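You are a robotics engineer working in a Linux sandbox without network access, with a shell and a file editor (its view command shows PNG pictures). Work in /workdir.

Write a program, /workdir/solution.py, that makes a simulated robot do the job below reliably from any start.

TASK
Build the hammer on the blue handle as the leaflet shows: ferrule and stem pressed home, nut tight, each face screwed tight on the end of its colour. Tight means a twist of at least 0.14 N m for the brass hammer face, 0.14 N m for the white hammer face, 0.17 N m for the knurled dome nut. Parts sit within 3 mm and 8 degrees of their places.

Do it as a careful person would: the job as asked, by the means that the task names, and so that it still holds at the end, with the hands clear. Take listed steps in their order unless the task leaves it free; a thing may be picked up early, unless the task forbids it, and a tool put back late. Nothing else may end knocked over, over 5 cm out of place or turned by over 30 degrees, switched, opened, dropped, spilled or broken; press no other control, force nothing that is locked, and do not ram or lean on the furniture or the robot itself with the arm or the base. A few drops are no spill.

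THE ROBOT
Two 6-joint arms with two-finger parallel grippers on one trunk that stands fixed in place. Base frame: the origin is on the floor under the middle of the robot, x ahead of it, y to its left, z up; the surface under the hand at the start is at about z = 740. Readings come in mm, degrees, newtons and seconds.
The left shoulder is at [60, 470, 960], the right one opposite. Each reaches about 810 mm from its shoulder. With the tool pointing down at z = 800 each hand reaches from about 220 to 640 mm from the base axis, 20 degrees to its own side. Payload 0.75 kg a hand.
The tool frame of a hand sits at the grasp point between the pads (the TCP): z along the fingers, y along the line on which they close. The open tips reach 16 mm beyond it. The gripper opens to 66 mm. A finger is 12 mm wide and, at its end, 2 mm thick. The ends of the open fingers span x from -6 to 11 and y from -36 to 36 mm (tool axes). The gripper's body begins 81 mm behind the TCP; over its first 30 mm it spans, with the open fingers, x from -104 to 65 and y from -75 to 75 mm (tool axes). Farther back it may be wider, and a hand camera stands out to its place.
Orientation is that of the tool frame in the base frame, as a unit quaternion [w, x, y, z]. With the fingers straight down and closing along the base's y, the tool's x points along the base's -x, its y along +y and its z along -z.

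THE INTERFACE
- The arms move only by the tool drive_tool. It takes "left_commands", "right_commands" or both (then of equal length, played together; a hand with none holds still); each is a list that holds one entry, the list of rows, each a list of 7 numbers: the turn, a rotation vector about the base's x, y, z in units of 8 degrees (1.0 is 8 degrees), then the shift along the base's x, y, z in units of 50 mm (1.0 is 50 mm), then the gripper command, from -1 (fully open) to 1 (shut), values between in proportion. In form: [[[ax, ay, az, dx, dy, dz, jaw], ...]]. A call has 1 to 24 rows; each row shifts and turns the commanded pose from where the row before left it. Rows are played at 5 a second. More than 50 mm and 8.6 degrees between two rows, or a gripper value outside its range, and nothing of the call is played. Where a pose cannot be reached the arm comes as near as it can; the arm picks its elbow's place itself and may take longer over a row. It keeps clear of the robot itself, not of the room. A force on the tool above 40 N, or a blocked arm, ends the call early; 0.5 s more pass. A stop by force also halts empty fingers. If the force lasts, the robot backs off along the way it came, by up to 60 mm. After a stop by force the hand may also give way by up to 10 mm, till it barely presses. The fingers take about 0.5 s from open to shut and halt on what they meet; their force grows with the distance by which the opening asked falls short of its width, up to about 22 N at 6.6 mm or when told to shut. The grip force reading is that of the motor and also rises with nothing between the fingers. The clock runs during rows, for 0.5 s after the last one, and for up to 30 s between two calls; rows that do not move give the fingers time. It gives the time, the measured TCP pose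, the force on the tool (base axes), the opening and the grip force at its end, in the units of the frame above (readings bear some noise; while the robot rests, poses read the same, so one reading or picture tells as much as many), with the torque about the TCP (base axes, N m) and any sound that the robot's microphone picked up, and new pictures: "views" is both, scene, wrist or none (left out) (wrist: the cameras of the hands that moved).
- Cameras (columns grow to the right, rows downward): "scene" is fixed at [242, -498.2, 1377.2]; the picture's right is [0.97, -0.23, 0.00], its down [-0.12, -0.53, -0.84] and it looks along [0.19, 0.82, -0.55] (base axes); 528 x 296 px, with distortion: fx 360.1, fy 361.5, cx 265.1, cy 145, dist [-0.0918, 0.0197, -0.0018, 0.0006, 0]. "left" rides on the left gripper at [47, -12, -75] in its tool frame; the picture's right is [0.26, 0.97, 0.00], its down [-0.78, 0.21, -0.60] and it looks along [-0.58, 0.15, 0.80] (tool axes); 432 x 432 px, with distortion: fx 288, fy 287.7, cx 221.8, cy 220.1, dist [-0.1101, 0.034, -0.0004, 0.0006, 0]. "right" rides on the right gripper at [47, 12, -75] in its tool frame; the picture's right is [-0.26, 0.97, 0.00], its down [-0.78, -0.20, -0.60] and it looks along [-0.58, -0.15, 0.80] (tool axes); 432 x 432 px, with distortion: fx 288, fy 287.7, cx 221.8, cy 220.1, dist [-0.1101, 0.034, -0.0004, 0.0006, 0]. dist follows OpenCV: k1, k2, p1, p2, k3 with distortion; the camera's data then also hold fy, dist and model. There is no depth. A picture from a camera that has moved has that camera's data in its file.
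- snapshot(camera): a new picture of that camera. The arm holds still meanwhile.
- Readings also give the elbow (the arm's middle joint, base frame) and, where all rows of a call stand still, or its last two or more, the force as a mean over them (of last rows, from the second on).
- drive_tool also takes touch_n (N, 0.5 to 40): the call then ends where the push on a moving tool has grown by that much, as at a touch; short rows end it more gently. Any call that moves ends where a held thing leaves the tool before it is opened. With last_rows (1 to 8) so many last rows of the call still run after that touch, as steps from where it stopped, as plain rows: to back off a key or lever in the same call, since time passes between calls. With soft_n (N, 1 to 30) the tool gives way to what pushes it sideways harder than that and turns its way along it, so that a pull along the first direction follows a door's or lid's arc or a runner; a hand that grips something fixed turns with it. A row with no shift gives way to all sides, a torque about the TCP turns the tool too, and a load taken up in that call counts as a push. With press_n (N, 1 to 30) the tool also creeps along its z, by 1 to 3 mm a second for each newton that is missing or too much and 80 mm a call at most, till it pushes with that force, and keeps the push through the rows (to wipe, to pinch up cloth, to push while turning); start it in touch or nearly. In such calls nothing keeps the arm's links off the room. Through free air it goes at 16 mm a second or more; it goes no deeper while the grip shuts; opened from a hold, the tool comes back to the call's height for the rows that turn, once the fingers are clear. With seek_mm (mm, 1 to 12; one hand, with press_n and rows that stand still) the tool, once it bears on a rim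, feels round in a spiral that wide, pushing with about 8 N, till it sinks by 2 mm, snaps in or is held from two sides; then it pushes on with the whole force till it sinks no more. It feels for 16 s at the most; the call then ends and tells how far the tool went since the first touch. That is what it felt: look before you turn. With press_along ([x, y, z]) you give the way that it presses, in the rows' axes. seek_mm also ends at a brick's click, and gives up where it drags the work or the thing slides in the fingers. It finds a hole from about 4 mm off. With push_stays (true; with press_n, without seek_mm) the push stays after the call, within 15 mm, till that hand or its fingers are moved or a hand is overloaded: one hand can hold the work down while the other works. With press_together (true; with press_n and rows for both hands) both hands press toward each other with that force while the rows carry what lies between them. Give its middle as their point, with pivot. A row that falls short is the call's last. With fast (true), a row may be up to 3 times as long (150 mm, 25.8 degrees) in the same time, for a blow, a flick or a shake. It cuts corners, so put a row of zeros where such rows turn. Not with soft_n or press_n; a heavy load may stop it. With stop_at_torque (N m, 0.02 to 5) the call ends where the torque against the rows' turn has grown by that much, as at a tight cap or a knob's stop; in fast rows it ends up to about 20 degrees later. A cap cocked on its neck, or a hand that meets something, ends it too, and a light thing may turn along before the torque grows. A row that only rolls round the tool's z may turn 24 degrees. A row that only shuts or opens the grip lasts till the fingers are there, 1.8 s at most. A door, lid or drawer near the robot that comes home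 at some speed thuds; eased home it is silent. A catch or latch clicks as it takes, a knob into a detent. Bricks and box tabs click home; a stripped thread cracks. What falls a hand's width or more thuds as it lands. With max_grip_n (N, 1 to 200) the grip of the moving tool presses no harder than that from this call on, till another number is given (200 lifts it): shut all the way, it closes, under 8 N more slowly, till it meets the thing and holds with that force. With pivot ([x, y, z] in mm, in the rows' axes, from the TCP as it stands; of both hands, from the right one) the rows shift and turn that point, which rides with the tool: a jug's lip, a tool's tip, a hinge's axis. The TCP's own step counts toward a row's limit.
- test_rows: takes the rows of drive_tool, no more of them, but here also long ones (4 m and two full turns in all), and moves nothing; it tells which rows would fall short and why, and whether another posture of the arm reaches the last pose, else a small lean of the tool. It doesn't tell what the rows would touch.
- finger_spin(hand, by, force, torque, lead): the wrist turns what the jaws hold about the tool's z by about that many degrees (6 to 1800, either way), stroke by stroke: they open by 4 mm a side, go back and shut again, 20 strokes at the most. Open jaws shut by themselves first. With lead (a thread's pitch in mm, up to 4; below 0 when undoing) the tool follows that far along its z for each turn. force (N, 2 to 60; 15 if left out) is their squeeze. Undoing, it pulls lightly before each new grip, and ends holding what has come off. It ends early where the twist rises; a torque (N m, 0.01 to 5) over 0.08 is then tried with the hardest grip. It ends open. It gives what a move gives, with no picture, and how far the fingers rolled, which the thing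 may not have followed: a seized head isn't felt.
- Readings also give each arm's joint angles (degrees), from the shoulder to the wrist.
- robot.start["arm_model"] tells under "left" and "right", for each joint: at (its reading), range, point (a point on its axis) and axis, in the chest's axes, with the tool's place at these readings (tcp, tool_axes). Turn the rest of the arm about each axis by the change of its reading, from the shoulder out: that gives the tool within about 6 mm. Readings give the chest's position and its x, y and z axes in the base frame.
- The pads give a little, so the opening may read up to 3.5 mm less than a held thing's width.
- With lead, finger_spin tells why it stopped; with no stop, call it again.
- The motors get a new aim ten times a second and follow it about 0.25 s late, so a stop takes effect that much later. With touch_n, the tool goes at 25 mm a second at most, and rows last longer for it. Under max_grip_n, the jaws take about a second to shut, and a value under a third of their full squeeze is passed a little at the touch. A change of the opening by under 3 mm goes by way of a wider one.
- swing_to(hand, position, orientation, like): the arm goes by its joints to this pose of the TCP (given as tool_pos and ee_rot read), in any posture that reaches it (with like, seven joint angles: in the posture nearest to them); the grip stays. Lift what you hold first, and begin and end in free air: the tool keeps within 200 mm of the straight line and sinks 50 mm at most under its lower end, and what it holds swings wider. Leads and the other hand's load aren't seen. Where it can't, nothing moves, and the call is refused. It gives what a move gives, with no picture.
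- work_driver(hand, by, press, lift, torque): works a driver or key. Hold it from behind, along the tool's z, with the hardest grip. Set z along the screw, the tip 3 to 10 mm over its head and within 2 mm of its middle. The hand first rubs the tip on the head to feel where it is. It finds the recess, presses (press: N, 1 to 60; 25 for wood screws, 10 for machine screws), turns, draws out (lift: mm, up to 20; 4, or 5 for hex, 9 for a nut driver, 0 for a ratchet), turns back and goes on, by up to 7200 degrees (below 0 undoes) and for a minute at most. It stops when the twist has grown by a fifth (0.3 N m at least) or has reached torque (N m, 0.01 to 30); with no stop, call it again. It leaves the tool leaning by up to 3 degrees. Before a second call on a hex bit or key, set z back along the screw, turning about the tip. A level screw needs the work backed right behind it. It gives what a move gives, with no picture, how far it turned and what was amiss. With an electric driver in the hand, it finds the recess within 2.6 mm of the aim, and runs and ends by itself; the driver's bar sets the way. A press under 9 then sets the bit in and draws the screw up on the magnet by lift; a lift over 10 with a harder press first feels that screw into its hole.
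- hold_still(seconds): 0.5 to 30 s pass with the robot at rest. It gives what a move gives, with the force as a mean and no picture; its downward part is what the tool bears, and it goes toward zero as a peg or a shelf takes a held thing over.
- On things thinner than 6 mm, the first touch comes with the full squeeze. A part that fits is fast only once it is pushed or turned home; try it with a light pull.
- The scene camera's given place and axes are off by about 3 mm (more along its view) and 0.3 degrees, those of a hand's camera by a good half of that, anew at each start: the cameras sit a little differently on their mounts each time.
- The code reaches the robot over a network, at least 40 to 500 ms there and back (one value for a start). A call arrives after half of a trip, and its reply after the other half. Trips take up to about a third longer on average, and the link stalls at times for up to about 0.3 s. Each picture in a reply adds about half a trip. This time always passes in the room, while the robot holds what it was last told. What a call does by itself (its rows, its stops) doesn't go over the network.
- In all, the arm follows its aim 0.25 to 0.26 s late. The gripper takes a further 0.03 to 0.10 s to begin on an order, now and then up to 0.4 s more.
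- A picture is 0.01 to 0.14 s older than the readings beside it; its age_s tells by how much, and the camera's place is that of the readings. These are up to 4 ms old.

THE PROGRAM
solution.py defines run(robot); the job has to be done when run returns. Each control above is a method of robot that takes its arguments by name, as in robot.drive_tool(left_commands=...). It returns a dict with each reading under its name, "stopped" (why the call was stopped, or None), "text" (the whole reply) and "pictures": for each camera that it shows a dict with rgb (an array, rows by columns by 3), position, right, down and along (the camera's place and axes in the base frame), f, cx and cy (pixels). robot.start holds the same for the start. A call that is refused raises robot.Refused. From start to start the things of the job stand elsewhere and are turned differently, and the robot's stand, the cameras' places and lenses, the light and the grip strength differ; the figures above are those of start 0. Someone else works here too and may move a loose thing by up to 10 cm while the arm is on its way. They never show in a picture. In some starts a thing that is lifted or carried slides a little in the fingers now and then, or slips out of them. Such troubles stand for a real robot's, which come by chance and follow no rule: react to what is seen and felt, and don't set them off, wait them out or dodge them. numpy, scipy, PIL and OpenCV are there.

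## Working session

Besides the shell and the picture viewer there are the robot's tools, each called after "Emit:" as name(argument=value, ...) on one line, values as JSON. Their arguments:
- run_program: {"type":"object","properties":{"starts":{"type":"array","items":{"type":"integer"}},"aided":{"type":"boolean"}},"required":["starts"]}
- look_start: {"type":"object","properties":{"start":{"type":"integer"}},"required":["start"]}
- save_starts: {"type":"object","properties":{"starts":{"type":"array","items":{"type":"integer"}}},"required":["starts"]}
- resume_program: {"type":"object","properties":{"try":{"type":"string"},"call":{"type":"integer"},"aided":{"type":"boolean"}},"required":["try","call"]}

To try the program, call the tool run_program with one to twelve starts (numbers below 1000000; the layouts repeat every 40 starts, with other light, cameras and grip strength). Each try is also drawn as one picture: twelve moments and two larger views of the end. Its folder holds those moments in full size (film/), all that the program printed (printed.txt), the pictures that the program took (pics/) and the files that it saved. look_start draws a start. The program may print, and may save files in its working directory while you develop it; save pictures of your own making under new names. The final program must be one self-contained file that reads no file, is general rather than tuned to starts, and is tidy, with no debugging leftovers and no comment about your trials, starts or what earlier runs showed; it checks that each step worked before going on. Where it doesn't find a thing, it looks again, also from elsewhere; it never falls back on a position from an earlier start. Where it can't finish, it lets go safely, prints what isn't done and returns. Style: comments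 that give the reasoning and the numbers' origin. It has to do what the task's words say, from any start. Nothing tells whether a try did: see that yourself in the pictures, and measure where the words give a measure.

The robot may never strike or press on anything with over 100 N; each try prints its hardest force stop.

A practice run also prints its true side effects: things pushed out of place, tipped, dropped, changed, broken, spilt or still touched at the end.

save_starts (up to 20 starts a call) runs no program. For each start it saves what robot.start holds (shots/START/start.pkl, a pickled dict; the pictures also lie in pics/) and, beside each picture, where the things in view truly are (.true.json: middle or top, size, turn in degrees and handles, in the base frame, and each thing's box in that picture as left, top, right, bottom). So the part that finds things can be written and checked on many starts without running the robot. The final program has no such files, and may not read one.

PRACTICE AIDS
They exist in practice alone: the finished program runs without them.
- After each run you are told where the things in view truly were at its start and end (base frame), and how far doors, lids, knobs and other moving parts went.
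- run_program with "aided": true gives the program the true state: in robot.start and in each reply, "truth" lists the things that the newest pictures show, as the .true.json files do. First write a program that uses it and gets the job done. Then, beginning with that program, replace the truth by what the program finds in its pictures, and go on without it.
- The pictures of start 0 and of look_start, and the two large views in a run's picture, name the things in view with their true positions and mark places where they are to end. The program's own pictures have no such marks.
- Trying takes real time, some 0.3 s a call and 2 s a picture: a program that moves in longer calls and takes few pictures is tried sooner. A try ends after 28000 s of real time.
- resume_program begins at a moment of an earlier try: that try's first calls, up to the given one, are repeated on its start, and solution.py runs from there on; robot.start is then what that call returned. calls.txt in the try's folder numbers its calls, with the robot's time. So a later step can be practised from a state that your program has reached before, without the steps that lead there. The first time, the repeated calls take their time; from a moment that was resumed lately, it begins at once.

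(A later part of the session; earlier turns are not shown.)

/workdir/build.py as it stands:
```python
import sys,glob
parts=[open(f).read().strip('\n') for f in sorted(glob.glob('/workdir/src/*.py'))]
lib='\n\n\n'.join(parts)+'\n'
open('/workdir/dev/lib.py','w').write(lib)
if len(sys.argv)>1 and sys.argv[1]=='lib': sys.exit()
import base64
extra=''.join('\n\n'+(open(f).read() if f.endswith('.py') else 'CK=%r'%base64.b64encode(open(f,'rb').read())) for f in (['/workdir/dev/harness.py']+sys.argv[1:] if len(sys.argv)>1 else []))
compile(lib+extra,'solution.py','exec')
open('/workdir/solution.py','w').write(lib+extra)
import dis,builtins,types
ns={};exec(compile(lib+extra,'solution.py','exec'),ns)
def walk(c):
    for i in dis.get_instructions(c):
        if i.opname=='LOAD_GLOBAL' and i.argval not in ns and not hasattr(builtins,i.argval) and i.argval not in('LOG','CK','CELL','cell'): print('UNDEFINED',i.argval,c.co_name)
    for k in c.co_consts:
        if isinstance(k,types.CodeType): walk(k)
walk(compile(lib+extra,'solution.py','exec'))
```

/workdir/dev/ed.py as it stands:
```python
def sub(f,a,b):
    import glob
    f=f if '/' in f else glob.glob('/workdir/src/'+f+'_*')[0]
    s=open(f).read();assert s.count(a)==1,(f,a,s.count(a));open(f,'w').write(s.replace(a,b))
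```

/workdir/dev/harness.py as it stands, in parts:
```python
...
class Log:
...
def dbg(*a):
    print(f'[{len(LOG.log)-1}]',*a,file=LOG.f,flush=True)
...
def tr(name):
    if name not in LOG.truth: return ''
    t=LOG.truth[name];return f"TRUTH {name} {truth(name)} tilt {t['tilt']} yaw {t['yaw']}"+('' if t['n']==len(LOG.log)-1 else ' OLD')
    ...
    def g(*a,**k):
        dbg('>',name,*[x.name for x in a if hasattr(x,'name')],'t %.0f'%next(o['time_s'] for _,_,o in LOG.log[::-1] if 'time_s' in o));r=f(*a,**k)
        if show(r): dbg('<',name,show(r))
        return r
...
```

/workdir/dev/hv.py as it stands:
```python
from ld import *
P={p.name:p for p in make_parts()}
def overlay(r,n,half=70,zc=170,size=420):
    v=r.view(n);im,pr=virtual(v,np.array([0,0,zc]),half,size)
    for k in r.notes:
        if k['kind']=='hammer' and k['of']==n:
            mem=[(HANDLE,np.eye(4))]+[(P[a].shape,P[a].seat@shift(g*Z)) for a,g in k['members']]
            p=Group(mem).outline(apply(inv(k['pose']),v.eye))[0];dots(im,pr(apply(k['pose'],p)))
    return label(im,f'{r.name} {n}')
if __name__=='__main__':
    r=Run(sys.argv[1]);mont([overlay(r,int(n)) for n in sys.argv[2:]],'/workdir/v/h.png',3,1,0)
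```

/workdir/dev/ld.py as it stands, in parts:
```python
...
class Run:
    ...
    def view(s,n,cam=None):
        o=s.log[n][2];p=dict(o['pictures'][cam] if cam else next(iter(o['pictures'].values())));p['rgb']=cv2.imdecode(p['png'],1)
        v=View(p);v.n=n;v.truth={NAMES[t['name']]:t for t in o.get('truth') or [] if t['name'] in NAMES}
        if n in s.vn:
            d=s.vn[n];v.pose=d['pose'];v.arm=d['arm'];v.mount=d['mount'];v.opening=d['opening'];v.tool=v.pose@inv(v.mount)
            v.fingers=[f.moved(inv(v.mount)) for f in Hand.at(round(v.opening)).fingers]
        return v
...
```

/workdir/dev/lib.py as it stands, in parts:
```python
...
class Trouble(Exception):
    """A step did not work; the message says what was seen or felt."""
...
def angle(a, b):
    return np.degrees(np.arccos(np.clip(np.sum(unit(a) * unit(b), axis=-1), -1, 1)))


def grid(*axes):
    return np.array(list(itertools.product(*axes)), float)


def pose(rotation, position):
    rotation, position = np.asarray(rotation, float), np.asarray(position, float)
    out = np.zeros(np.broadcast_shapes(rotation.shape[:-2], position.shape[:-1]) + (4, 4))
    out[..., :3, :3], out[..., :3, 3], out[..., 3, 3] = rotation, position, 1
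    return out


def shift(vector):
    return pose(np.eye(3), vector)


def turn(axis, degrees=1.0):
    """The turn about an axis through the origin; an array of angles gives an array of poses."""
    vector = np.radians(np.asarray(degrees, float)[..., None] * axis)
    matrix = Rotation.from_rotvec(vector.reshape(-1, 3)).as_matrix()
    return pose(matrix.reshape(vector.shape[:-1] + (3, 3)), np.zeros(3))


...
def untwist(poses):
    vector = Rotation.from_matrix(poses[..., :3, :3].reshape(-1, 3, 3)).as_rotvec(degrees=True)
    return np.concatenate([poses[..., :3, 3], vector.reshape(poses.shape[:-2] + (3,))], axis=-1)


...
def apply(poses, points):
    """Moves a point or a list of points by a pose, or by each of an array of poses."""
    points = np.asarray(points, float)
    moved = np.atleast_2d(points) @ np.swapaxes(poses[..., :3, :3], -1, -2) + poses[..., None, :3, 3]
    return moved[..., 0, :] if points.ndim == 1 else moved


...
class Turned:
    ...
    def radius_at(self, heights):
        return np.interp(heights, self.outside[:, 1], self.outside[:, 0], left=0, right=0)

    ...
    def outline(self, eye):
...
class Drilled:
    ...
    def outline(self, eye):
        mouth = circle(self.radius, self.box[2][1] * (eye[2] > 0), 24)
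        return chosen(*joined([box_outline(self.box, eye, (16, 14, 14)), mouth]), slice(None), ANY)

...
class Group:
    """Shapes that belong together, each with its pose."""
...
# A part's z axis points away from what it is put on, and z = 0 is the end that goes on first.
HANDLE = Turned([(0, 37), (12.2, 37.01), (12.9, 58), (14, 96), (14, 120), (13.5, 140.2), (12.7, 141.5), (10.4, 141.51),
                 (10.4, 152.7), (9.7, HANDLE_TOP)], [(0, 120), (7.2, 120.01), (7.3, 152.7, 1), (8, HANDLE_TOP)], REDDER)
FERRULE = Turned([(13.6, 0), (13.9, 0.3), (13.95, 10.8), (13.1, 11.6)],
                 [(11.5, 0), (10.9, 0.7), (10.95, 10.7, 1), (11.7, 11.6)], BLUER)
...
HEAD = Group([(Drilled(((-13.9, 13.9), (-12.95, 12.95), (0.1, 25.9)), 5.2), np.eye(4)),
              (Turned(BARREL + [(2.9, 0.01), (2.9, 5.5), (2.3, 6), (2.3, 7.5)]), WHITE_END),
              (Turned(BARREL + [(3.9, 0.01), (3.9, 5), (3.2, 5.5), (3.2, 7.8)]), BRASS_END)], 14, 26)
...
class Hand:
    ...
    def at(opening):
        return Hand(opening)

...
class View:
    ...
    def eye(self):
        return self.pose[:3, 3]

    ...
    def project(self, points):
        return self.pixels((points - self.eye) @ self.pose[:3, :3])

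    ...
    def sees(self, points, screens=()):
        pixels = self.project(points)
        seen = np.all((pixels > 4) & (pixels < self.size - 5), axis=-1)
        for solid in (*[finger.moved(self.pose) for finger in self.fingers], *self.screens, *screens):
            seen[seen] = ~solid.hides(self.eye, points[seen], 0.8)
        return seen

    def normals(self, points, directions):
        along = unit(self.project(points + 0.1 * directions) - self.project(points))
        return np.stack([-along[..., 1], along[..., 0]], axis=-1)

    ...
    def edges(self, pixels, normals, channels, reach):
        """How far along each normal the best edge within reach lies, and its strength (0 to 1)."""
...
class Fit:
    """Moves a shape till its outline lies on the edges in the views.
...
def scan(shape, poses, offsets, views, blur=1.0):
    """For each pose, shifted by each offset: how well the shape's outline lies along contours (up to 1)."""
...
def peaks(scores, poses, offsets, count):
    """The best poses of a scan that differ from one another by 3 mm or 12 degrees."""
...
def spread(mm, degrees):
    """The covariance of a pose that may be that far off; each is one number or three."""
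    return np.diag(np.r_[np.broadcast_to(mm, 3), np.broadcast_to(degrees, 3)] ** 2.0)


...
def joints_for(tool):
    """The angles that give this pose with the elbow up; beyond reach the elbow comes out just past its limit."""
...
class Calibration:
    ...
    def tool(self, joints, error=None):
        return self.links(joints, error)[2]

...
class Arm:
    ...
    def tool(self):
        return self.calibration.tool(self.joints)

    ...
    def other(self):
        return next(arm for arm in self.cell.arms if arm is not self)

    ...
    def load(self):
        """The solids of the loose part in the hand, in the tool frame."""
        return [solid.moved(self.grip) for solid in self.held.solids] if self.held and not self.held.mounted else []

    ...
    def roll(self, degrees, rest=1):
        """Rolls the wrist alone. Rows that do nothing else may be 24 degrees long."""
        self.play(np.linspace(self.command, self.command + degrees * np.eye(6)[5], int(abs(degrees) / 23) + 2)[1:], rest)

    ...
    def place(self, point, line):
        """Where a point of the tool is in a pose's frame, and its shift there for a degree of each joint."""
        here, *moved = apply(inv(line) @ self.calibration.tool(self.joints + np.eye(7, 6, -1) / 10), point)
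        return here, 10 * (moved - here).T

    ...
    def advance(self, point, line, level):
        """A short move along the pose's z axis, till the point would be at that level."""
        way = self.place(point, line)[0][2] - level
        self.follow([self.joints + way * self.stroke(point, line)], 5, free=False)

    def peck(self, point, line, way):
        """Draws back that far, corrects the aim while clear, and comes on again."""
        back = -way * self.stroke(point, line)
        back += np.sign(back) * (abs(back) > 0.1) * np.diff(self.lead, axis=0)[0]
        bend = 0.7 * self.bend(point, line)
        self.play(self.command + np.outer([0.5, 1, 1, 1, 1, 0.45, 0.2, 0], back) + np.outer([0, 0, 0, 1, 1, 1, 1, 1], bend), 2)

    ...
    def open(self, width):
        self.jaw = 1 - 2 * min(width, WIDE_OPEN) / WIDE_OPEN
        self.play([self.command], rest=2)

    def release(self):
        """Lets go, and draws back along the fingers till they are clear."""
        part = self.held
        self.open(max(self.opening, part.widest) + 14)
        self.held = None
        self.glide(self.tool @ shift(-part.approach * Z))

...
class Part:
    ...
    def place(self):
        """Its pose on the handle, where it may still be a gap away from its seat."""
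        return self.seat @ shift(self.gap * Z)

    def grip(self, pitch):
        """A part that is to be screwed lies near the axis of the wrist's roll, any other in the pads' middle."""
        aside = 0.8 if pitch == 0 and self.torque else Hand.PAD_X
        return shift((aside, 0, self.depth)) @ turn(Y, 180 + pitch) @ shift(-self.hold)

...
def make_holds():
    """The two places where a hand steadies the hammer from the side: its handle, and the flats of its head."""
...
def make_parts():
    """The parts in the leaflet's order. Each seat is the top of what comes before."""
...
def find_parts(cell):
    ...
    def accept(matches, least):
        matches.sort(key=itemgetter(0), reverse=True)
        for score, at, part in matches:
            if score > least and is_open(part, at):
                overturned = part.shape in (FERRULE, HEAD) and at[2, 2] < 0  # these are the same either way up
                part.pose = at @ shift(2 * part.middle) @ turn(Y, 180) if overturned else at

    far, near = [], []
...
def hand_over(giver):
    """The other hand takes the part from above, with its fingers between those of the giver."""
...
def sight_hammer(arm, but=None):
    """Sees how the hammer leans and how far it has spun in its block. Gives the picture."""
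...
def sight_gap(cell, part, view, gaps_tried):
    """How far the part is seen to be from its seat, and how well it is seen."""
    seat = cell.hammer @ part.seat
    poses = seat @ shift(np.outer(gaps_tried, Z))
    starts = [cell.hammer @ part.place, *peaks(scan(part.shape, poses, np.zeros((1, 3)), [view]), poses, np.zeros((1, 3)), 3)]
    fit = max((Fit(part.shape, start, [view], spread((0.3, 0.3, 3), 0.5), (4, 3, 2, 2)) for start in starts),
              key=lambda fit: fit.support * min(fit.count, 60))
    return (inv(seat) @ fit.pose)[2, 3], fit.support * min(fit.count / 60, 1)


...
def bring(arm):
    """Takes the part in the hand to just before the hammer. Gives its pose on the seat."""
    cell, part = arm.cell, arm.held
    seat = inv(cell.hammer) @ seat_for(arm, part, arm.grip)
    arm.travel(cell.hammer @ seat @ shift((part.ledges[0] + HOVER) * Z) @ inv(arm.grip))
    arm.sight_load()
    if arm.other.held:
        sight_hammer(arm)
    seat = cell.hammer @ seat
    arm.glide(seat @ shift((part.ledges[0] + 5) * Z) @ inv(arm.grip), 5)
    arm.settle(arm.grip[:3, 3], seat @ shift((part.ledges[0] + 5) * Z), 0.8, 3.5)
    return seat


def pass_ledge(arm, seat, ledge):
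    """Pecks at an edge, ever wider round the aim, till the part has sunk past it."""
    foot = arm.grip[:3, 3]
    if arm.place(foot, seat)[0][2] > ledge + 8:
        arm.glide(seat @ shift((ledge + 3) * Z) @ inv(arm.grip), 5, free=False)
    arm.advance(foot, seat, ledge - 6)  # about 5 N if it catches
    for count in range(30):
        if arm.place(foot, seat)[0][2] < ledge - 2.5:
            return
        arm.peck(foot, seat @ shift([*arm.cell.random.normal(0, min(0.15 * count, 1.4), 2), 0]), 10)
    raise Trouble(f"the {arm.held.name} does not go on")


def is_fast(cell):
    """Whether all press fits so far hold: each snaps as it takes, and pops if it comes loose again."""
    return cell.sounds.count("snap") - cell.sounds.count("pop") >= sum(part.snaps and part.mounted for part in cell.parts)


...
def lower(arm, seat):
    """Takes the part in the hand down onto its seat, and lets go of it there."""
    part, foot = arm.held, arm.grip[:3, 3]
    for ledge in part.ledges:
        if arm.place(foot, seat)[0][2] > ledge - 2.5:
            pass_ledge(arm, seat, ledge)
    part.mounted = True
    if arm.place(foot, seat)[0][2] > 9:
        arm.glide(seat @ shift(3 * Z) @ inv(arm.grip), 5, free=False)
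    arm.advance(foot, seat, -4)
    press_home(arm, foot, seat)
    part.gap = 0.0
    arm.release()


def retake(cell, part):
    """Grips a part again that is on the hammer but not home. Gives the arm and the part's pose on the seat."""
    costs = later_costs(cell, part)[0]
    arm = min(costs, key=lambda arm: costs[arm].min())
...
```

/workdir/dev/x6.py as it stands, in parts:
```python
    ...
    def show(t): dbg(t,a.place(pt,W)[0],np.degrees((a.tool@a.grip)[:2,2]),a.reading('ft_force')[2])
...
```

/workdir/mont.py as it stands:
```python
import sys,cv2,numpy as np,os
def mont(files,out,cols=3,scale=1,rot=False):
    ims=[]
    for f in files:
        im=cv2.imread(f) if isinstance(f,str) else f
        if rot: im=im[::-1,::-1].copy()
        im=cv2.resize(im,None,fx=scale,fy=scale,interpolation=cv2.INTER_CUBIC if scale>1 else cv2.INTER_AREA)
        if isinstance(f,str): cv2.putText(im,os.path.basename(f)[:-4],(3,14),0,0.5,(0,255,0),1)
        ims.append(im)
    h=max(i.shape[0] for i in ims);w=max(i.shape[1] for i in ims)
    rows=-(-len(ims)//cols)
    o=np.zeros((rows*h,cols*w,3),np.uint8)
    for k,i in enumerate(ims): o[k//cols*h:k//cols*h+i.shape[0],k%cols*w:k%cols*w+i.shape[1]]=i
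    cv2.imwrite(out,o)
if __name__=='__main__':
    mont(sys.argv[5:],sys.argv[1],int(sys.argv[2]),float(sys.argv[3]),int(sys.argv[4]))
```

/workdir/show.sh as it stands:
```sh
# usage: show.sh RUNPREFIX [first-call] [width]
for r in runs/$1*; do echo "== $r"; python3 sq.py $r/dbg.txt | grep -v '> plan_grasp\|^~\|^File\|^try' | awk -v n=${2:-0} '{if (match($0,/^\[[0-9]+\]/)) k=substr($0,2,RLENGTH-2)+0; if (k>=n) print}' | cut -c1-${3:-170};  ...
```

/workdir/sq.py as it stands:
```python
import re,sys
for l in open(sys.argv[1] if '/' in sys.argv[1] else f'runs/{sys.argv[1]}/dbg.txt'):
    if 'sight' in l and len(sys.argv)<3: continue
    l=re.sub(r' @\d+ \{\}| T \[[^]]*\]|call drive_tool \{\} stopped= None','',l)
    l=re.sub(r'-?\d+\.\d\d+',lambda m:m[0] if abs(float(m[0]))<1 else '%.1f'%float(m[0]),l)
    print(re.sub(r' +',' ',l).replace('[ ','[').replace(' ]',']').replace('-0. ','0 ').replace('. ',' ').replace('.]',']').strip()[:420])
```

View /workdir/v/f.png

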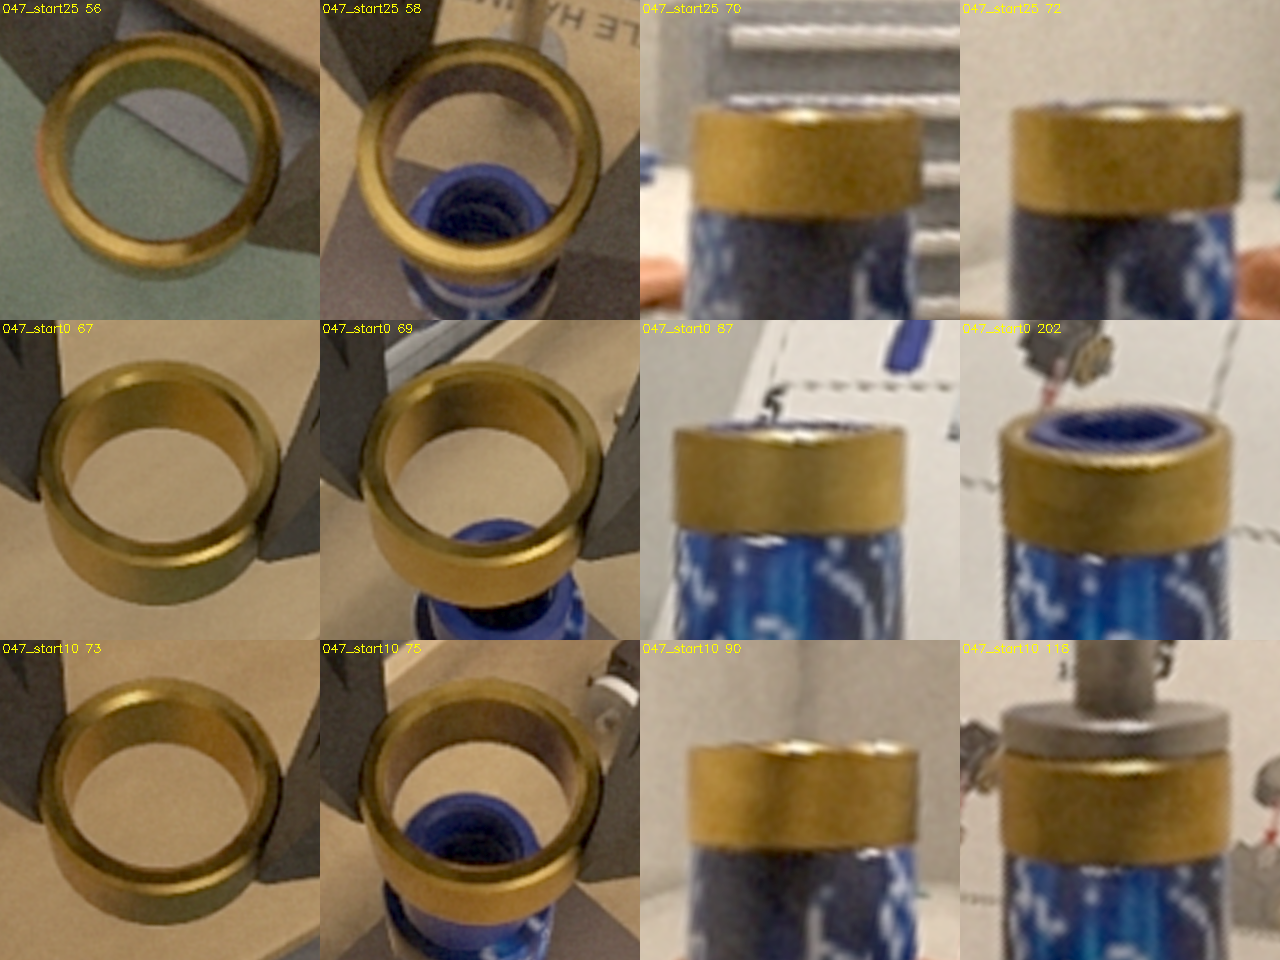

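```bash
cd /workdir; bash show.sh 047_start25 43 150 | grep -E 'inhand|take|plan_gr|hammer' | tail -32 | head -20; bash show.sh 047_start1/ 41 150 | grep -E 'inhand' | head -2;  cat > dev/tr.py <<'E'
import sys; sys.path.insert(0,'/workdir/dev')
from ld import *
def trace(name,side,a,b,point=None):
    r=Run(name);cks=sorted(int(f.split('ck')[-1][:-4]) for f in glob.glob(f'/workdir/runs/{name}/ck*.pkl'));ck=next((c for c in cks if c>=b),cks[-1])
    d=pickle.load(open(f'/workdir/runs/{name}/ck{ck}.pkl','rb'));A=d['arms'][side=='right'];c=object.__new__(Calibration);c.__dict__.update(A['cal'])
    f=[k for k in r.notes if k['kind']=='fit' and k['n']<=b and r.vn[k['views'][0]]['arm']==side]
    grip=inv(r.view(f[-1]['views'][0]).tool)@f[-1]['pose'] if point is None else shift(point)@turn(Y,180)
    for n in range(a,b+1):
        k,kw,o=r.log[n]
        if side+'_tool_pos' not in o: continue
        T=pose(Rotation.from_quat(np.roll(o[side+'_ee_rot'],-1)).as_matrix(),o[side+'_tool_pos']);t=c.tool(joints_for(inv(A['shoulder'])@T))
        print(n,k[:5],(t@grip)[:3,3].round(1),'tilt %.1f'%angle((t@grip)[:3,2],Z),o[side+'_ft_force'],o[side+'_gripper_width'],o.get('heard') or '')
if __name__=='__main__': trace(sys.argv[1],sys.argv[2],int(sys.argv[3]),int(sys.argv[4]),eval(sys.argv[5]) if len(sys.argv)>5 else None)
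E
python3 dev/tr.py 047_start25 left 59 68; python3 dev/tr.py 047_start25 left 80 89 '(3.5,0,16.1)'; echo; python3 dev/tr.py 047_start1 left 56 64
```

```text
[43] < plan_grasp 3.8 right pitch 0 open 46
[43] < plan_grasp 4.9 right pitch 180 open 46
[43] < plan_grasp 4.9 right pitch 180 open 46
[43] < plan_grasp 0.8 left pitch 10 open 46
[47] > take left ferrule t 150
[56] inhand left at [7.1 0.28 12.1] pitch 9.8 w 25.8 115 0.82 centre [-2.8 267.7 36.3] tilt 0.8 TRUTH ferrule [-3 267 36] tilt 180 yaw 15.0
[58] inhand left at [6.9 0.29 12.1] pitch 10.0 w 25.8 115 0.73 centre [-1.4 -0.75 181.0] tilt 0.2 TRUTH ferrule [-1 0 181] tilt 179 yaw -91.0
[70] hammer l 231 0.41 [-1.1 0.14 -0.05] [0.34 3.6 203.7] TRUTH head [42 -135 21] t
[72] hammer l 227 0.52 [-0.54 -0.44 -0.05] [-1.6 1.9 203.7] TRUTH head [42 -135 21] t
[72] > retake ferrule t 196
[76] hammer l 300 0.43 [0.64 -0.05 -0.02] [2.0 -0.52 203.7] TRUTH head [42 -135 21] t
[76] > take left ferrule t 204
[91] hammer l 233 0.44 [-0.75 0.26 -0.05] [0.56 2.5 203.7] TRUTH head [42 -135 21] t
[93] hammer l 225 0.47 [-0.32 -0.22 -0.07] [-0.79 1.4 203.7] TRUTH head [42 -135 21] t
[93] > retake ferrule t 235
[96] hammer l 299 0.46 [0.12 0.28 -0.14] [0.15 1.1 203.7] TRUTH head [42 -135 21] t
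[96] > take left ferrule t 242
[115] hammer l 237 0.5 [-1.9 0.05 -0.17] [-0.14 6.2 203.6] TRUTH head [42 -135 21] t
[117] hammer l 220 0.48 [-0.61 0.38 -0.25] [1.9 2.0 203.7] TRUTH head [42 -135 21] t
[119] hammer l 217 0.49 [-1.7 -0.11 -0.34] [-0.81 6.1 203.6] TRUTH head [42 -135 21] t
59 drive [ -0.7  -0.2 156.7] tilt 0.3 [9.2, -10.2, -0.8] 25.8 
60 drive [ -0.7   0.6 149.3] tilt 0.6 [1.4, -2.1, 2.5] 25.8 
61 drive [ -0.8   1.  141.4] tilt 1.1 [-4.8, 3.5, 2.7] 25.8 
62 drive [ -1.5   0.9 140.7] tilt 1.3 [-3.9, 4.1, 6.3] 25.8 
63 drive [ -2.1   0.9 140.7] tilt 1.5 [-3.2, 4.3, 10.1] 25.8 
64 drive [ -2.6   0.9 140.5] tilt 1.9 [5.7, -5.2, 16.7] 25.8 
65 drive [ -2.2   0.2 140.9] tilt 1.8 [4.6, -4.6, 0.3] 25.8 
66 drive [ -2.2   1.  140.9] tilt 1.8 [1.9, -2.0, 0.5] 41.8 
67 drive [ -7.2   5.8 176.1] tilt 2.1 [0.4, 0.3, -4.9] 41.8 
68 drive [ 20.5  65.5 134. ] tilt 56.6 [0.4, -0.8, 3.1] 41.8 
80 drive [  2.4   0.2 146.2] tilt 10.2 [2.2, -2.4, -0.7] 41.8 
81 drive [  0.7   1.3 147. ] tilt 9.6 [-9.2, 8.4, 0.6] 25.8 
82 drive [  2.    0.9 146.1] tilt 9.7 [-9.0, 8.5, 1.9] 25.8 
83 drive [  1.8   0.5 146. ] tilt 9.5 [-3.0, 1.9, 7.4] 25.8 
84 drive [  0.1   1.2 145.7] tilt 9.0 [-6.5, 6.9, 8.6] 25.8 
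85 drive [ -0.4   1.5 145.5] tilt 8.6 [6.6, -6.2, 16.8] 25.8 
86 drive [  0.1   0.9 146. ] tilt 8.8 [11.6, -12.0, 4.8] 25.8 
87 drive [  0.    1.5 145.2] tilt 8.6 [6.9, -7.8, 1.4] 41.8 
88 drive [ -5.7   5.3 177.9] tilt 8.2 [1.0, -0.2, -5.0] 41.8 
89 drive [ 29.6  66.  135.8] tilt 47.7 [2.3, -1.1, 1.8] 41.8 

57 drive [ -1.   -1.2 159.9] tilt 0.4 [1.1, -0.2, 3.7] 26.4 
58 drive [ -1.   -1.3 159.1] tilt 0.3 [-0.2, 0.9, 0.1] 26.4 
59 drive [  0.1  -0.2 159.1] tilt 0.3 [0.8, -2.4, 0.4] 26.4 
60 drive [ -0.4   0.9 145.9] tilt 1.1 [0.9, -0.6, 4.0] 26.4 
61 drive [ -0.8   0.8 141.8] tilt 1.4 [-3.1, 2.9, 4.3] 26.4 snap
62 drive [ -1.4   1.1 141.7] tilt 1.6 [-3.7, 5.9, -1.9] 26.4 
63 drive [ -1.8   1.4 141.6] tilt 1.7 [-2.8, 3.5, -0.9] 41.4 
64 drive [-19.6   6.6 172.3] tilt 2.0 [9.8, -9.8, -2.2] 41.4 Traceback (most recent call last):
  File "/workdir/sq.py", line 2, in <module>
    for l in open(sys.argv[1] if '/' in sys.argv[1] else f'runs/{sys.argv[1]}/dbg.txt'):
             ~~~~^^^^^^^^^^^^^^^^^^^^^^^^^^^^^^^^^^^^^^^^^^^^^^^^^^^^^^^^^^^^^^^^^^^^^^
NotADirectoryError: [Errno 20] Not a directory: 'runs/047_start1/calls.txt/dbg.txt'
Traceback (most recent call last):
  File "/workdir/sq.py", line 2, in <module>
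    for l in open(sys.argv[1] if '/' in sys.argv[1] else f'runs/{sys.argv[1]}/dbg.txt'):
             ~~~~^^^^^^^^^^^^^^^^^^^^^^^^^^^^^^^^^^^^^^^^^^^^^^^^^^^^^^^^^^^^^^^^^^^^^^
NotADirectoryError: [Errno 20] Not a directory: 'runs/047_start1/ck140.pkl/dbg.txt'
Traceback (most recent call last):
  File "/workdir/sq.py", line 2, in <module>
    for l in open(sys.argv[1] if '/' in sys.argv[1] else f'runs/{sys.argv[1]}/dbg.txt'):
             ~~~~^^^^^^^^^^^^^^^^^^^^^^^^^^^^^^^^^^^^^^^^^^^^^^^^^^^^^^^^^^^^^^^^^^^^^^
NotADirectoryError: [Errno 20] Not a directory: 'runs/047_start1/ck170.pkl/dbg.txt'
Traceback (most recent call last):
  File "/workdir/sq.py", line 2, in <module>
    for l in open(sys.argv[1] if '/' in sys.argv[1] else f'runs/{sys.argv[1]}/dbg.txt'):
             ~~~~^^^^^^^^^^^^^^^^^^^^^^^^^^^^^^^^^^^^^^^^^^^^^^^^^^^^^^^^^^^^^^^^^^^^^^
NotADirectoryError: [Errno 20] Not a directory: 'runs/047_start1/ck41.pkl/dbg.txt'
Traceback (most recent call last):
  File "/workdir/sq.py", line 2, in <module>
    for l in open(sys.argv[1] if '/' in sys.argv[1] else f'runs/{sys.argv[1]}/dbg.txt'):
             ~~~~^^^^^^^^^^^^^^^^^^^^^^^^^^^^^^^^^^^^^^^^^^^^^^^^^^^^^^^^^^^^^^^^^^^^^^
NotADirectoryError: [Errno 20] Not a directory: 'runs/047_start1/ck661.pkl/dbg.txt'
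Traceback (most recent call last):
  File "/workdir/sq.py", line 2, in <module>
    for l in open(sys.argv[1] if '/' in sys.argv[1] else f'runs/{sys.argv[1]}/dbg.txt'):
             ~~~~^^^^^^^^^^^^^^^^^^^^^^^^^^^^^^^^^^^^^^^^^^^^^^^^^^^^^^^^^^^^^^^^^^^^^^
NotADirectoryError: [Errno 20] Not a directory: 'runs/047_start1/ck69.pkl/dbg.txt'
Traceback (most recent call last):
  File "/workdir/sq.py", line 2, in <module>
    for l in open(sys.argv[1] if '/' in sys.argv[1] else f'runs/{sys.argv[1]}/dbg.txt'):
             ~~~~^^^^^^^^^^^^^^^^^^^^^^^^^^^^^^^^^^^^^^^^^^^^^^^^^^^^^^^^^^^^^^^^^^^^^^
NotADirectoryError: [Errno 20] Not a directory: 'runs/047_start1/ck835.pkl/dbg.txt'
Traceback (most recent call last):
  File "/workdir/sq.py", line 2, in <module>
    for l in open(sys.argv[1] if '/' in sys.argv[1] else f'runs/{sys.argv[1]}/dbg.txt'):
             ~~~~^^^^^^^^^^^^^^^^^^^^^^^^^^^^^^^^^^^^^^^^^^^^^^^^^^^^^^^^^^^^^^^^^^^^^^
NotADirectoryError: [Errno 20] Not a directory: 'runs/047_start1/ck91.pkl/dbg.txt'
Traceback (most recent call last):
  File "/workdir/sq.py", line 2, in <module>
    for l in open(sys.argv[1] if '/' in sys.argv[1] else f'runs/{sys.argv[1]}/dbg.txt'):
             ~~~~^^^^^^^^^^^^^^^^^^^^^^^^^^^^^^^^^^^^^^^^^^^^^^^^^^^^^^^^^^^^^^^^^^^^^^
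NotADirectoryError: [Errno 20] Not a directory: 'runs/047_start1/ck982.pkl/dbg.txt'
Traceback (most recent call last):
  File "/workdir/sq.py", line 2, in <module>
    for l in open(sys.argv[1] if '/' in sys.argv[1] else f'runs/{sys.argv[1]}/dbg.txt'):
             ~~~~^^^^^^^^^^^^^^^^^^^^^^^^^^^^^^^^^^^^^^^^^^^^^^^^^^^^^^^^^^^^^^^^^^^^^^
NotADirectoryError: [Errno 20] Not a directory: 'runs/047_start1/dbg.txt/dbg.txt'
Traceback (most recent call last):
  File "/workdir/sq.py", line 2, in <module>
    for l in open(sys.argv[1] if '/' in sys.argv[1] else f'runs/{sys.argv[1]}/dbg.txt'):
             ~~~~^^^^^^^^^^^^^^^^^^^^^^^^^^^^^^^^^^^^^^^^^^^^^^^^^^^^^^^^^^^^^^^^^^^^^^
FileNotFoundError: [Errno 2] No such file or directory: 'runs/047_start1/film/dbg.txt'
Traceback (most recent call last):
  File "/workdir/sq.py", line 2, in <module>
    for l in open(sys.argv[1] if '/' in sys.argv[1] else f'runs/{sys.argv[1]}/dbg.txt'):
             ~~~~^^^^^^^^^^^^^^^^^^^^^^^^^^^^^^^^^^^^^^^^^^^^^^^^^^^^^^^^^^^^^^^^^^^^^^
NotADirectoryError: [Errno 20] Not a directory: 'runs/047_start1/film.png/dbg.txt'
Traceback (most recent call last):
  File "/workdir/sq.py", line 2, in <module>
    for l in open(sys.argv[1] if '/' in sys.argv[1] else f'runs/{sys.argv[1]}/dbg.txt'):
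             ~~~~^^^^^^^^^^^^^^^^^^^^^^^^^^^^^^^^^^^^^^^^^^^^^^^^^^^^^^^^^^^^^^^^^^^^^^
NotADirectoryError: [Errno 20] Not a directory: 'runs/047_start1/log.pkl/dbg.txt'
Traceback (most recent call last):
  File "/workdir/sq.py", line 2, in <module>
    for l in open(sys.argv[1] if '/' in sys.argv[1] else f'runs/{sys.argv[1]}/dbg.txt'):
             ~~~~^^^^^^^^^^^^^^^^^^^^^^^^^^^^^^^^^^^^^^^^^^^^^^^^^^^^^^^^^^^^^^^^^^^^^^
FileNotFoundError: [Errno 2] No such file or directory: 'runs/047_start1/pics/dbg.txt'
Traceback (most recent call last):
  File "/workdir/sq.py", line 2, in <module>
    for l in open(sys.argv[1] if '/' in sys.argv[1] else f'runs/{sys.argv[1]}/dbg.txt'):
             ~~~~^^^^^^^^^^^^^^^^^^^^^^^^^^^^^^^^^^^^^^^^^^^^^^^^^^^^^^^^^^^^^^^^^^^^^^
NotADirectoryError: [Errno 20] Not a directory: 'runs/047_start1/printed.txt/dbg.txt'
Traceback (most recent call last):
  File "/workdir/sq.py", line 2, in <module>
    for l in open(sys.argv[1] if '/' in sys.argv[1] else f'runs/{sys.argv[1]}/dbg.txt'):
             ~~~~^^^^^^^^^^^^^^^^^^^^^^^^^^^^^^^^^^^^^^^^^^^^^^^^^^^^^^^^^^^^^^^^^^^^^^
NotADirectoryError: [Errno 20] Not a directory: 'runs/047_start1/solution.py/dbg.txt'
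```

```bash
cd /workdir; cat > show.sh <<'E'
# usage: show.sh RUN|PREFIX [first-call] [width] [last-call]
if [ -d runs/$1 ]; then L=runs/$1; else L=$(ls -d runs/$1*); fi
for r in $L; do echo "== $r"; python3 sq.py $r/dbg.txt | grep -v '> plan_grasp\|^~\|^File\|^try\| sight ' | awk -v n=${2:-0} -v m=${4:-99999} '{if (match($0,/^\[[0-9]+\]/)) k=substr($0,2,RLENGTH-2)+0; if (k>=n && k<=m) print}' | cut -c1-${3:-170}; done
E
cat dev/ed.py
python3 - <<'E'
import sys; sys.path.insert(0,'/workdir/dev')
from ed import sub
sub('j','''HOME = 1.5  # half the gap that the task allows
''','''HOME = 2.0  # the 3 mm that the task allows, less the error of a picture
''')
sub('j','''    offsets = grid(np.arange(-12, 12.1, 0.8), np.arange(-12, 12.1, 0.8), [0])
    starts = [cell.hammer, *peaks(scan(Group(members[-2:]), poses, offsets, [view]), poses, offsets, 4)]
    # It stands on the floor of its hole and leans about a point halfway up that hole.
    fit = max((Fit(Group(members), turn(Z, untwist(start)[5]), [view], spread((0.4, 0.4, 0.05), (2, 2, 10)),
''','''    offsets = grid(np.arange(-12, 12.1, 0.8), np.arange(-12, 12.1, 0.8), [0])
    starts = [cell.hammer, *peaks(scan(Group(members[-2:]), poses, offsets, [view]), poses, offsets, 4)]
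    # Left alone it stands upright in its hole; a hand can lean it, about a point halfway up that hole.
    lean = 2 if arm.other.held and arm.other.held.mounted else 0.2
    fit = max((Fit(Group(members), turn(Z, untwist(start)[5]), [view], spread(0.4, (lean, lean, 10)),
''')
E
python3 build.py lib; cat > /tmp/a3.py <<'E'
import sys; sys.path.insert(0,'/workdir/dev')
from ld import *
import lib
from types import SimpleNamespace as NS
def mk(r,n,names,hammer=np.eye(4)):
    v=r.view(n);parts=make_parts()
    for p in parts: p.mounted=p.name in names
    cell=NS(parts=parts,handle=make_holds()[0],hammer=hammer)
    return NS(cell=cell,look=lambda:v,load=[],other=NS(held=None)),v
order=[p.name for p in make_parts()]
for name in sys.argv[1:]:
    r=Run(name);print(name)
    for k in r.notes:
        if k['kind']!='hammer': continue
        v=r.view(k['of'])
        if v.opening<60: continue
        names=[a for a,g in k['members']];out=f"{v.n} "
        for ab,nm in enumerate([names,order[:len(names)+1]][:1+(len(names)<7)]):
            a,v=mk(r,k['of'],nm,turn(Z,untwist(k['pose'])[5]));p=a.cell.parts[len(nm)-1]
            w=sight_hammer(a,p);g=sight_gap(a.cell,p,w,np.arange(-2,p.ledges[0]+4,.7))
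            out+=f"| {'ABSENT ' if ab else ''}{p.name} {g[0]:.1f} s{g[1]:.2f} "+('' if ab else f"top {apply(a.cell.hammer,150*Z).round(1)} {w.fit.support:.2f} ")
        print(out)
E
python3 /tmp/a3.py 047_start0 047_start1 047_start10 047_start24 047_start25 047_start36
```

```text
def sub(f,a,b):
    import glob
    f=f if '/' in f else glob.glob('/workdir/src/'+f+'_*')[0]
    s=open(f).read();assert s.count(a)==1,(f,a,s.count(a));open(f,'w').write(s.replace(a,b))
047_start0
87 | ferrule 0.6 s0.77 top [ -1.5   0.4 149.7] 0.46 | ABSENT stem 0.2 s0.41 
202 | stem -1.8 s0.47 top [  0.4   0.8 150. ] 0.59 | ABSENT sleeve 25.8 s0.44 
204 | stem -0.1 s0.43 top [  0.4   0.3 150.4] 0.56 | ABSENT sleeve 5.5 s0.58 
220 | stem -0.0 s0.34 top [ -0.    0.4 150. ] 0.60 | ABSENT sleeve -0.2 s0.24 
222 | stem 15.8 s0.43 top [  0.5   0.7 150.1] 0.56 | ABSENT sleeve 12.4 s0.68 
224 | stem -0.2 s0.42 top [  0.4   0.  150.3] 0.60 | ABSENT sleeve 45.1 s0.52 
047_start1
67 | ferrule 1.1 s0.68 top [ -0.4   0.5 149.6] 0.43 | ABSENT stem 16.0 s0.39 
69 | ferrule 0.5 s0.71 top [ -0.3   0.3 150.1] 0.44 | ABSENT stem -0.3 s0.36 
91 | stem 0.9 s0.78 top [  0.8   0.3 150. ] 0.51 | ABSENT sleeve 0.5 s0.50 
140 | sleeve 0.6 s0.89 top [  0.3   0.3 150.6] 0.60 | ABSENT head 25.5 s0.43 
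170 | head -0.1 s0.86 top [  0.   -0.3 150.2] 0.77 | ABSENT nut 1.7 s0.42 
661 | nut 0.3 s0.86 top [ -1.6  -0.3 151.2] 0.74 | ABSENT brass face 0.8 s0.26 
835 | brass face 1.1 s0.72 top [  0.   -0.  150.8] 0.76 | ABSENT white face 6.6 s0.47 
982 | white face 0.6 s0.86 top [ -1.5  -0.1 150.7] 0.66 
047_start10
90 | ferrule 0.3 s0.80 top [ -0.4   0.2 150. ] 0.48 | ABSENT stem 0.0 s0.40 
118 | stem 0.2 s0.77 top [ -0.1   0.6 150.3] 0.47 | ABSENT sleeve 10.5 s0.58 
145 | sleeve 0.6 s0.93 top [  0.1  -0.1 150.7] 0.63 | ABSENT head 1.5 s0.47 
192 | head 0.0 s0.81 top [ -1.2  -0.6 151.2] 0.71 | ABSENT nut -0.0 s0.51 
397 | nut 0.5 s0.85 top [ -1.5  -0.3 150.7] 0.73 | ABSENT brass face 0.7 s0.28 
663 | brass face 0.6 s0.55 top [  0.2   0.4 150.2] 0.65 | ABSENT white face -1.4 s0.51 
804 | white face -0.1 s0.78 top [ -0.7  -0.4 150.7] 0.74 
047_start24
90 | ferrule 0.9 s0.67 top [ -1.3   0.5 149.7] 0.40 | ABSENT stem 0.1 s0.34 
110 | stem 0.7 s0.78 top [  0.4   0.7 150. ] 0.45 | ABSENT sleeve -0.3 s0.47 
183 | sleeve 1.1 s0.91 top [  0.1   0.9 149.7] 0.53 | ABSENT head 1.1 s0.35 
212 | head 0.2 s0.74 top [ -0.3  -0.6 151.3] 0.73 | ABSENT nut 2.1 s0.43 
047_start25
70 | ferrule -0.3 s0.69 top [  0.    0.7 150.6] 0.45 | ABSENT stem 0.1 s0.48 
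72 | ferrule 0.5 s0.74 top [ -0.5   0.4 149.9] 0.51 | ABSENT stem -0.4 s0.48 
91 | ferrule 0.8 s0.64 top [ -0.3   0.2 149.7] 0.46 | ABSENT stem 0.0 s0.48 
93 | ferrule 1.2 s0.74 top [ -0.4   0.6 149.3] 0.48 | ABSENT stem -0.4 s0.39 
115 | ferrule 0.7 s0.68 top [ -0.3   1.3 150.5] 0.50 | ABSENT stem -0.1 s0.46 
117 | ferrule -0.2 s0.55 top [  0.9   0.7 150. ] 0.49 | ABSENT stem -1.6 s0.52 
119 | ferrule 0.6 s0.70 top [ -0.5   1.1 149.9] 0.44 | ABSENT stem -0.2 s0.37 
145 | ferrule 0.2 s0.79 top [  0.   0. 150.] 0.29 | ABSENT stem -0.1 s0.43 
147 | ferrule 0.1 s0.69 top [  0.   0. 150.] 0.34 | ABSENT stem -0.3 s0.42 
149 | ferrule -0.0 s0.72 top [ -0.3   0.1 150.7] 0.64 | ABSENT stem -1.5 s0.46 
151 | ferrule 0.5 s0.66 top [ -0.4   0.3 149.8] 0.54 | ABSENT stem -0.2 s0.45 
154 | ferrule 0.3 s0.83 top [ -0.   -0.1 149.9] 0.44 | ABSENT stem -1.3 s0.51 
176 | ferrule 0.0 s0.62 top [ -0.4  -0.2 150.3] 0.47 | ABSENT stem -0.1 s0.48 
047_start36
92 | ferrule 0.5 s0.74 top [  0.    1.3 149.8] 0.47 | ABSENT stem -0.3 s0.36 
```

```bash
cd /workdir; cat > /tmp/a4.py <<'E'
exec(open('/tmp/a3.py').read().split('order=')[0])
order=[p.name for p in make_parts()]
res=[];S={}
for name in sys.argv[1:]:
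    r=Run(name)
    for k in r.notes:
        if k['kind']!='hammer': continue
        v=r.view(k['of'])
        if v.opening<60: continue
        names=[a for a,g in k['members']]
        if name=='047_start0': names=names[:1]
        for ab,nm in enumerate([names,order[:len(names)+1]][:1+(len(names)<7)]):
            a,v=mk(r,k['of'],nm,turn(Z,untwist(k['pose'])[5]));p=a.cell.parts[len(nm)-1]
            w=sight_hammer(a,p);g=sight_gap(a.cell,p,w,np.arange(-2,p.ledges[0]+4,.7))
            sc=scan(p.shape,[a.cell.hammer@p.seat@shift(g[0]*Z)],grid(*[(-.5,0,.5)]*3),[w]).max()
            S.setdefault((p.name,ab),[]).append((round(g[1],2),round(sc,2)))
            if not ab:
                f=object.__new__(Fit);f.pose=a.cell.hammer
                P,d,c=HANDLE.outline(apply(inv(f.pose),v.eye));Q=apply(f.pose,P);s=v.sees(Q)&(P[:,2]<141)&(abs(d[:,2])>.5)
                o,st=v.edges(v.project(Q[s]),v.normals(Q[s],d[s]@f.pose[:3,:3].T),c[s],4)
                res+=list(zip(P[s,2],o*apply(inv(v.pose),Q[s])[:,2]/288,st))
for k in sorted(S): print(k,' '.join('%.2f/%.2f'%x for x in S[k]))
res=np.array(res)
for z in range(36,142,7):
    m=(res[:,0]>=z)&(res[:,0]<z+7);q=m&(res[:,2]>.5);print(z+3.5,m.sum(),q.sum(),HANDLE.radius_at(z+3.5).round(2),np.percentile(res[q,1],[25,50,75]))
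E
python3 /tmp/a4.py 047_start0 047_start1 047_start10 047_start24 047_start25 047_start36
```

```text
('brass face', 0) 0.72/0.19 0.55/0.22
('brass face', 1) 0.26/0.04 0.28/0.06
('ferrule', 0) 0.77/0.37 0.79/0.38 0.67/0.32 0.66/0.36 0.69/0.32 0.78/0.33 0.68/0.36 0.71/0.35 0.80/0.31 0.67/0.31 0.69/0.34 0.74/0.33 0.64/0.32 0.74/0.32 0.68/0.32 0.55/0.32 0.70/0.29 0.79/0.33 0.69/0.31 0.72/0.30 0.66/0.35 0.83/0.44 0.62/0.37 0.74/0.30
('head', 0) 0.86/0.33 0.81/0.31 0.74/0.30
('head', 1) 0.43/0.01 0.47/0.03 0.35/0.02
('nut', 0) 0.86/0.23 0.85/0.27
('nut', 1) 0.42/0.08 0.51/0.13 0.43/0.08
('sleeve', 0) 0.89/0.32 0.93/0.36 0.91/0.39
('sleeve', 1) 0.50/0.03 0.58/0.07 0.47/0.06
('stem', 0) 0.78/0.33 0.77/0.27 0.78/0.30
('stem', 1) 0.41/0.08 0.47/0.04 0.43/0.03 0.34/0.07 0.43/0.04 0.42/0.06 0.39/0.05 0.36/0.06 0.40/0.09 0.34/0.01 0.48/0.05 0.48/0.07 0.48/0.05 0.39/0.09 0.46/0.07 0.52/0.10 0.37/0.03 0.43/0.03 0.42/0.01 0.46/0.09 0.45/0.08 0.51/0.04 0.48/0.15 0.36/0.06
('white face', 0) 0.86/0.38 0.78/0.37
('white face', 1) 0.47/0.12 0.51/0.14
39.5 259 207 12.28 [-0.84 -0.39  0.34]
46.5 330 285 12.52 [-0.31 -0.02  0.17]
53.5 261 245 12.75 [-0.63 -0.01  0.2 ]
60.5 330 306 12.97 [-0.41  0.08  0.44]
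67.5 326 274 13.18 [-0.31  0.22  0.5 ]
74.5 254 217 13.38 [-0.1   0.25  0.43]
81.5 328 292 13.58 [-0.2   0.26  0.56]
88.5 269 232 13.78 [-0.52  0.2   0.42]
95.5 341 267 13.99 [-0.49 -0.    0.31]
102.5 352 290 14.0 [-0.74 -0.06  0.28]
109.5 292 230 14.0 [-0.67  0.05  0.25]
116.5 373 292 14.0 [-0.68 -0.06  0.12]
123.5 380 307 13.91 [-1.39 -0.24  0.02]
130.5 305 259 13.74 [-1.51 -0.24  0.  ]
137.5 379 258 13.57 [-1.33 -0.14  0.02]Traceback (most recent call last):
  File "/tmp/a4.py", line 25, in <module>
    m=(res[:,0]>=z)&(res[:,0]<z+7);q=m&(res[:,2]>.5);print(z+3.5,m.sum(),q.sum(),HANDLE.radius_at(z+3.5).round(2),np.percentile(res[q,1],[25,50,75]))
                                                                                                                  ~~~~~~~~~~~~~^^^^^^^^^^^^^^^^^^^^^
    return _quantile_unchecked(
        a, q, axis, out, overwrite_input, method, keepdims, weights)
    return _ureduce(a,
                    func=_quantile_ureduce_func,
    ...<5 lines>...
                    overwrite_input=overwrite_input,
                    method=method)
    r = func(a, **kwargs)
    result = _quantile(arr,
                       quantiles=q,
    ...<2 lines>...
                       out=out,
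                       weights=wgt)
    slices_having_nans = np.isnan(arr[-1, ...])
                                  ~~~^^^^^^^^^
IndexError: index -1 is out of bounds for axis 0 with size 0
```

```bash
cd /workdir; python3 - <<'E'
import sys; sys.path.insert(0,'/workdir/dev')
from ed import sub
sub('b','(12.9, 58), (14, 96), (14, 120), (13.5, 140.2)','(13, 58), (14, 88), (14, 112), (13.4, 140.2)')
sub('j','''    fit = max((Fit(part.shape, start, [view], spread((0.3, 0.3, 3), 0.5), (4, 3, 2, 2)) for start in starts),
              key=lambda fit: fit.support * min(fit.count, 60))
    return (inv(seat) @ fit.pose)[2, 3], fit.support * min(fit.count / 60, 1)
''','''    fits = [Fit(part.shape, start, [view], spread((0.3, 0.3, 3), 0.5), (4, 3, 2, 2)) for start in starts]
    # The leaflet's print behind the hammer has edges everywhere, so their direction has to count too.
    scores = [(fit.support / 2 + scan(part.shape, [fit.pose], grid(*[(-0.5, 0, 0.5)] * 3), [view]).max())
              * min(fit.count / 60, 1) for fit in fits]
    return (inv(seat) @ fits[np.argmax(scores)].pose)[2, 3], max(scores)
''')
sub('j','''"""How far the part is seen to be from its seat, and how well it is seen."""''','''"""How far the part is seen to be from its seat, and how well: 0.5 or more, and at most 0.4 if it is not there."""''')
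sub('j','''    if arm.other.held:
        sight_hammer(arm)
    seat = cell.hammer @ seat
''','''    sight_hammer(arm)
    seat = cell.hammer @ seat
''')
sub('j','''    for count in range(30):
        if arm.place(foot, seat)[0][2] < ledge - 2.5:
            return
        arm.peck(foot, seat @ shift([*arm.cell.random.normal(0, min(0.15 * count, 1.4), 2), 0]), 10)
    raise Trouble(f"the {arm.held.name} does not go on")
''','''    for count in range(14):
        if arm.place(foot, seat)[0][2] > ledge - 3:
            arm.peck(foot, seat @ shift([*arm.cell.random.normal(0, min(0.2 * count, 1.4), 2), 0]), 10)
    arm.advance(foot, seat, ledge - 11)
    if arm.place(foot, seat)[0][2] > ledge - 5:
        raise Trouble(f"the {arm.held.name} does not go on")
''')
sub('j','''        if arm.place(foot, seat)[0][2] > ledge - 2.5:
            pass_ledge''','''        if arm.place(foot, seat)[0][2] > ledge - 5:
            pass_ledge''')
sub('j','''    part.gap = 0.0
    arm.release()
''','''    part.gap = 0.0
    if part.shape is FERRULE and not is_fast(arm.cell):
        # Its two ends look nearly alike, but it takes hold only with the right one first.
        part.mounted, arm.grip = False, part.overturned(arm.grip)
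        raise Trouble("the ferrule does not snap, so it is turned over")
    arm.release()
''')
sub('f','''    def grip(self, pitch):''','''    def overturned(self, at):
        return at @ shift(2 * self.middle) @ turn(Y, 180)

    def grip(self, pitch):''')
sub('h','''                overturned = part.shape in (FERRULE, HEAD) and at[2, 2] < 0  # these are the same either way up
                part.pose = at @ shift(2 * part.middle) @ turn(Y, 180) if overturned else at
''','''                either_way = part.shape in (FERRULE, HEAD)  # pictures do not tell their two ends apart
                part.pose = part.overturned(at) if either_way and at[2, 2] < 0 else at
''')
E
bash show.sh 047_start24 212 170
```

```text
== runs/047_start24
[212] hammer r 447 0.62 [-0.43 -0.38 0.2] [-1.1 0.45 203.7] TRUTH head [-1 1 204] tilt
[212] gap head 1.4 sup 0.75 ang 75 head [-1 1 204] tilt 90 yaw 101.0
[212] DONE head
[212] checkpoint 212
[212] > locate nut t 447
[212] < plan_grasp 0.9 left pitch 0 open 42
[218] seen nut 78 0.75 [-0.5 0.2 -0.6]
[218] > take left nut t 467
[226] call drive_tool {} stopped= stopped in row 8 (left hand): the held thing left the tool; the commanded pose is now the measured one stopped in row 8 (left hand): the
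[226] TROUBLE stopped in row 8 (left hand): the held thing left the tool; the commanded pose is now the measured one @ screw_on fetch pick glide follow play
[226] checkpoint 226
[228] > locate nut t 482
[242] match nut 0.94 [-86 33 10] 4 e 0.6 t 1/0
[242] < plan_grasp 0.9 left pitch 0 open 42
[248] seen nut 78 0.80 [-0.4 0.4 -0.6]
[248] > take left nut t 541
[259] inhand left at [0.21 0.31 13.7] pitch 2.4 w 22.9 59 0.84 centre [-85.6 31.5 56.8] tilt 1.5 TRUTH nut [-85 31 57] tilt 1 yaw 69.0
[259] TROUBLE the left arm finds no free way @ screw_on travel route
[259] checkpoint 259
[259] TROUBLE the left arm finds no free way @ screw_on travel route
[259] checkpoint 259
[259] TROUBLE the left arm finds no free way @ screw_on travel route
[259] checkpoint 259
[259] TROUBLE the left arm finds no free way @ screw_on travel route
[259] checkpoint 259
[259] FAILED nut
[259] checkpoint 259
[259] > put_down left t 555
[261] inhand left at [0.08 0.34 13.9] pitch 2.0 w 22.9 57 0.8 centre [-105.5 20.8 54.8] tilt 0.8 TRUTH nut [-104 21 55] tilt 1 yaw 53.0
```

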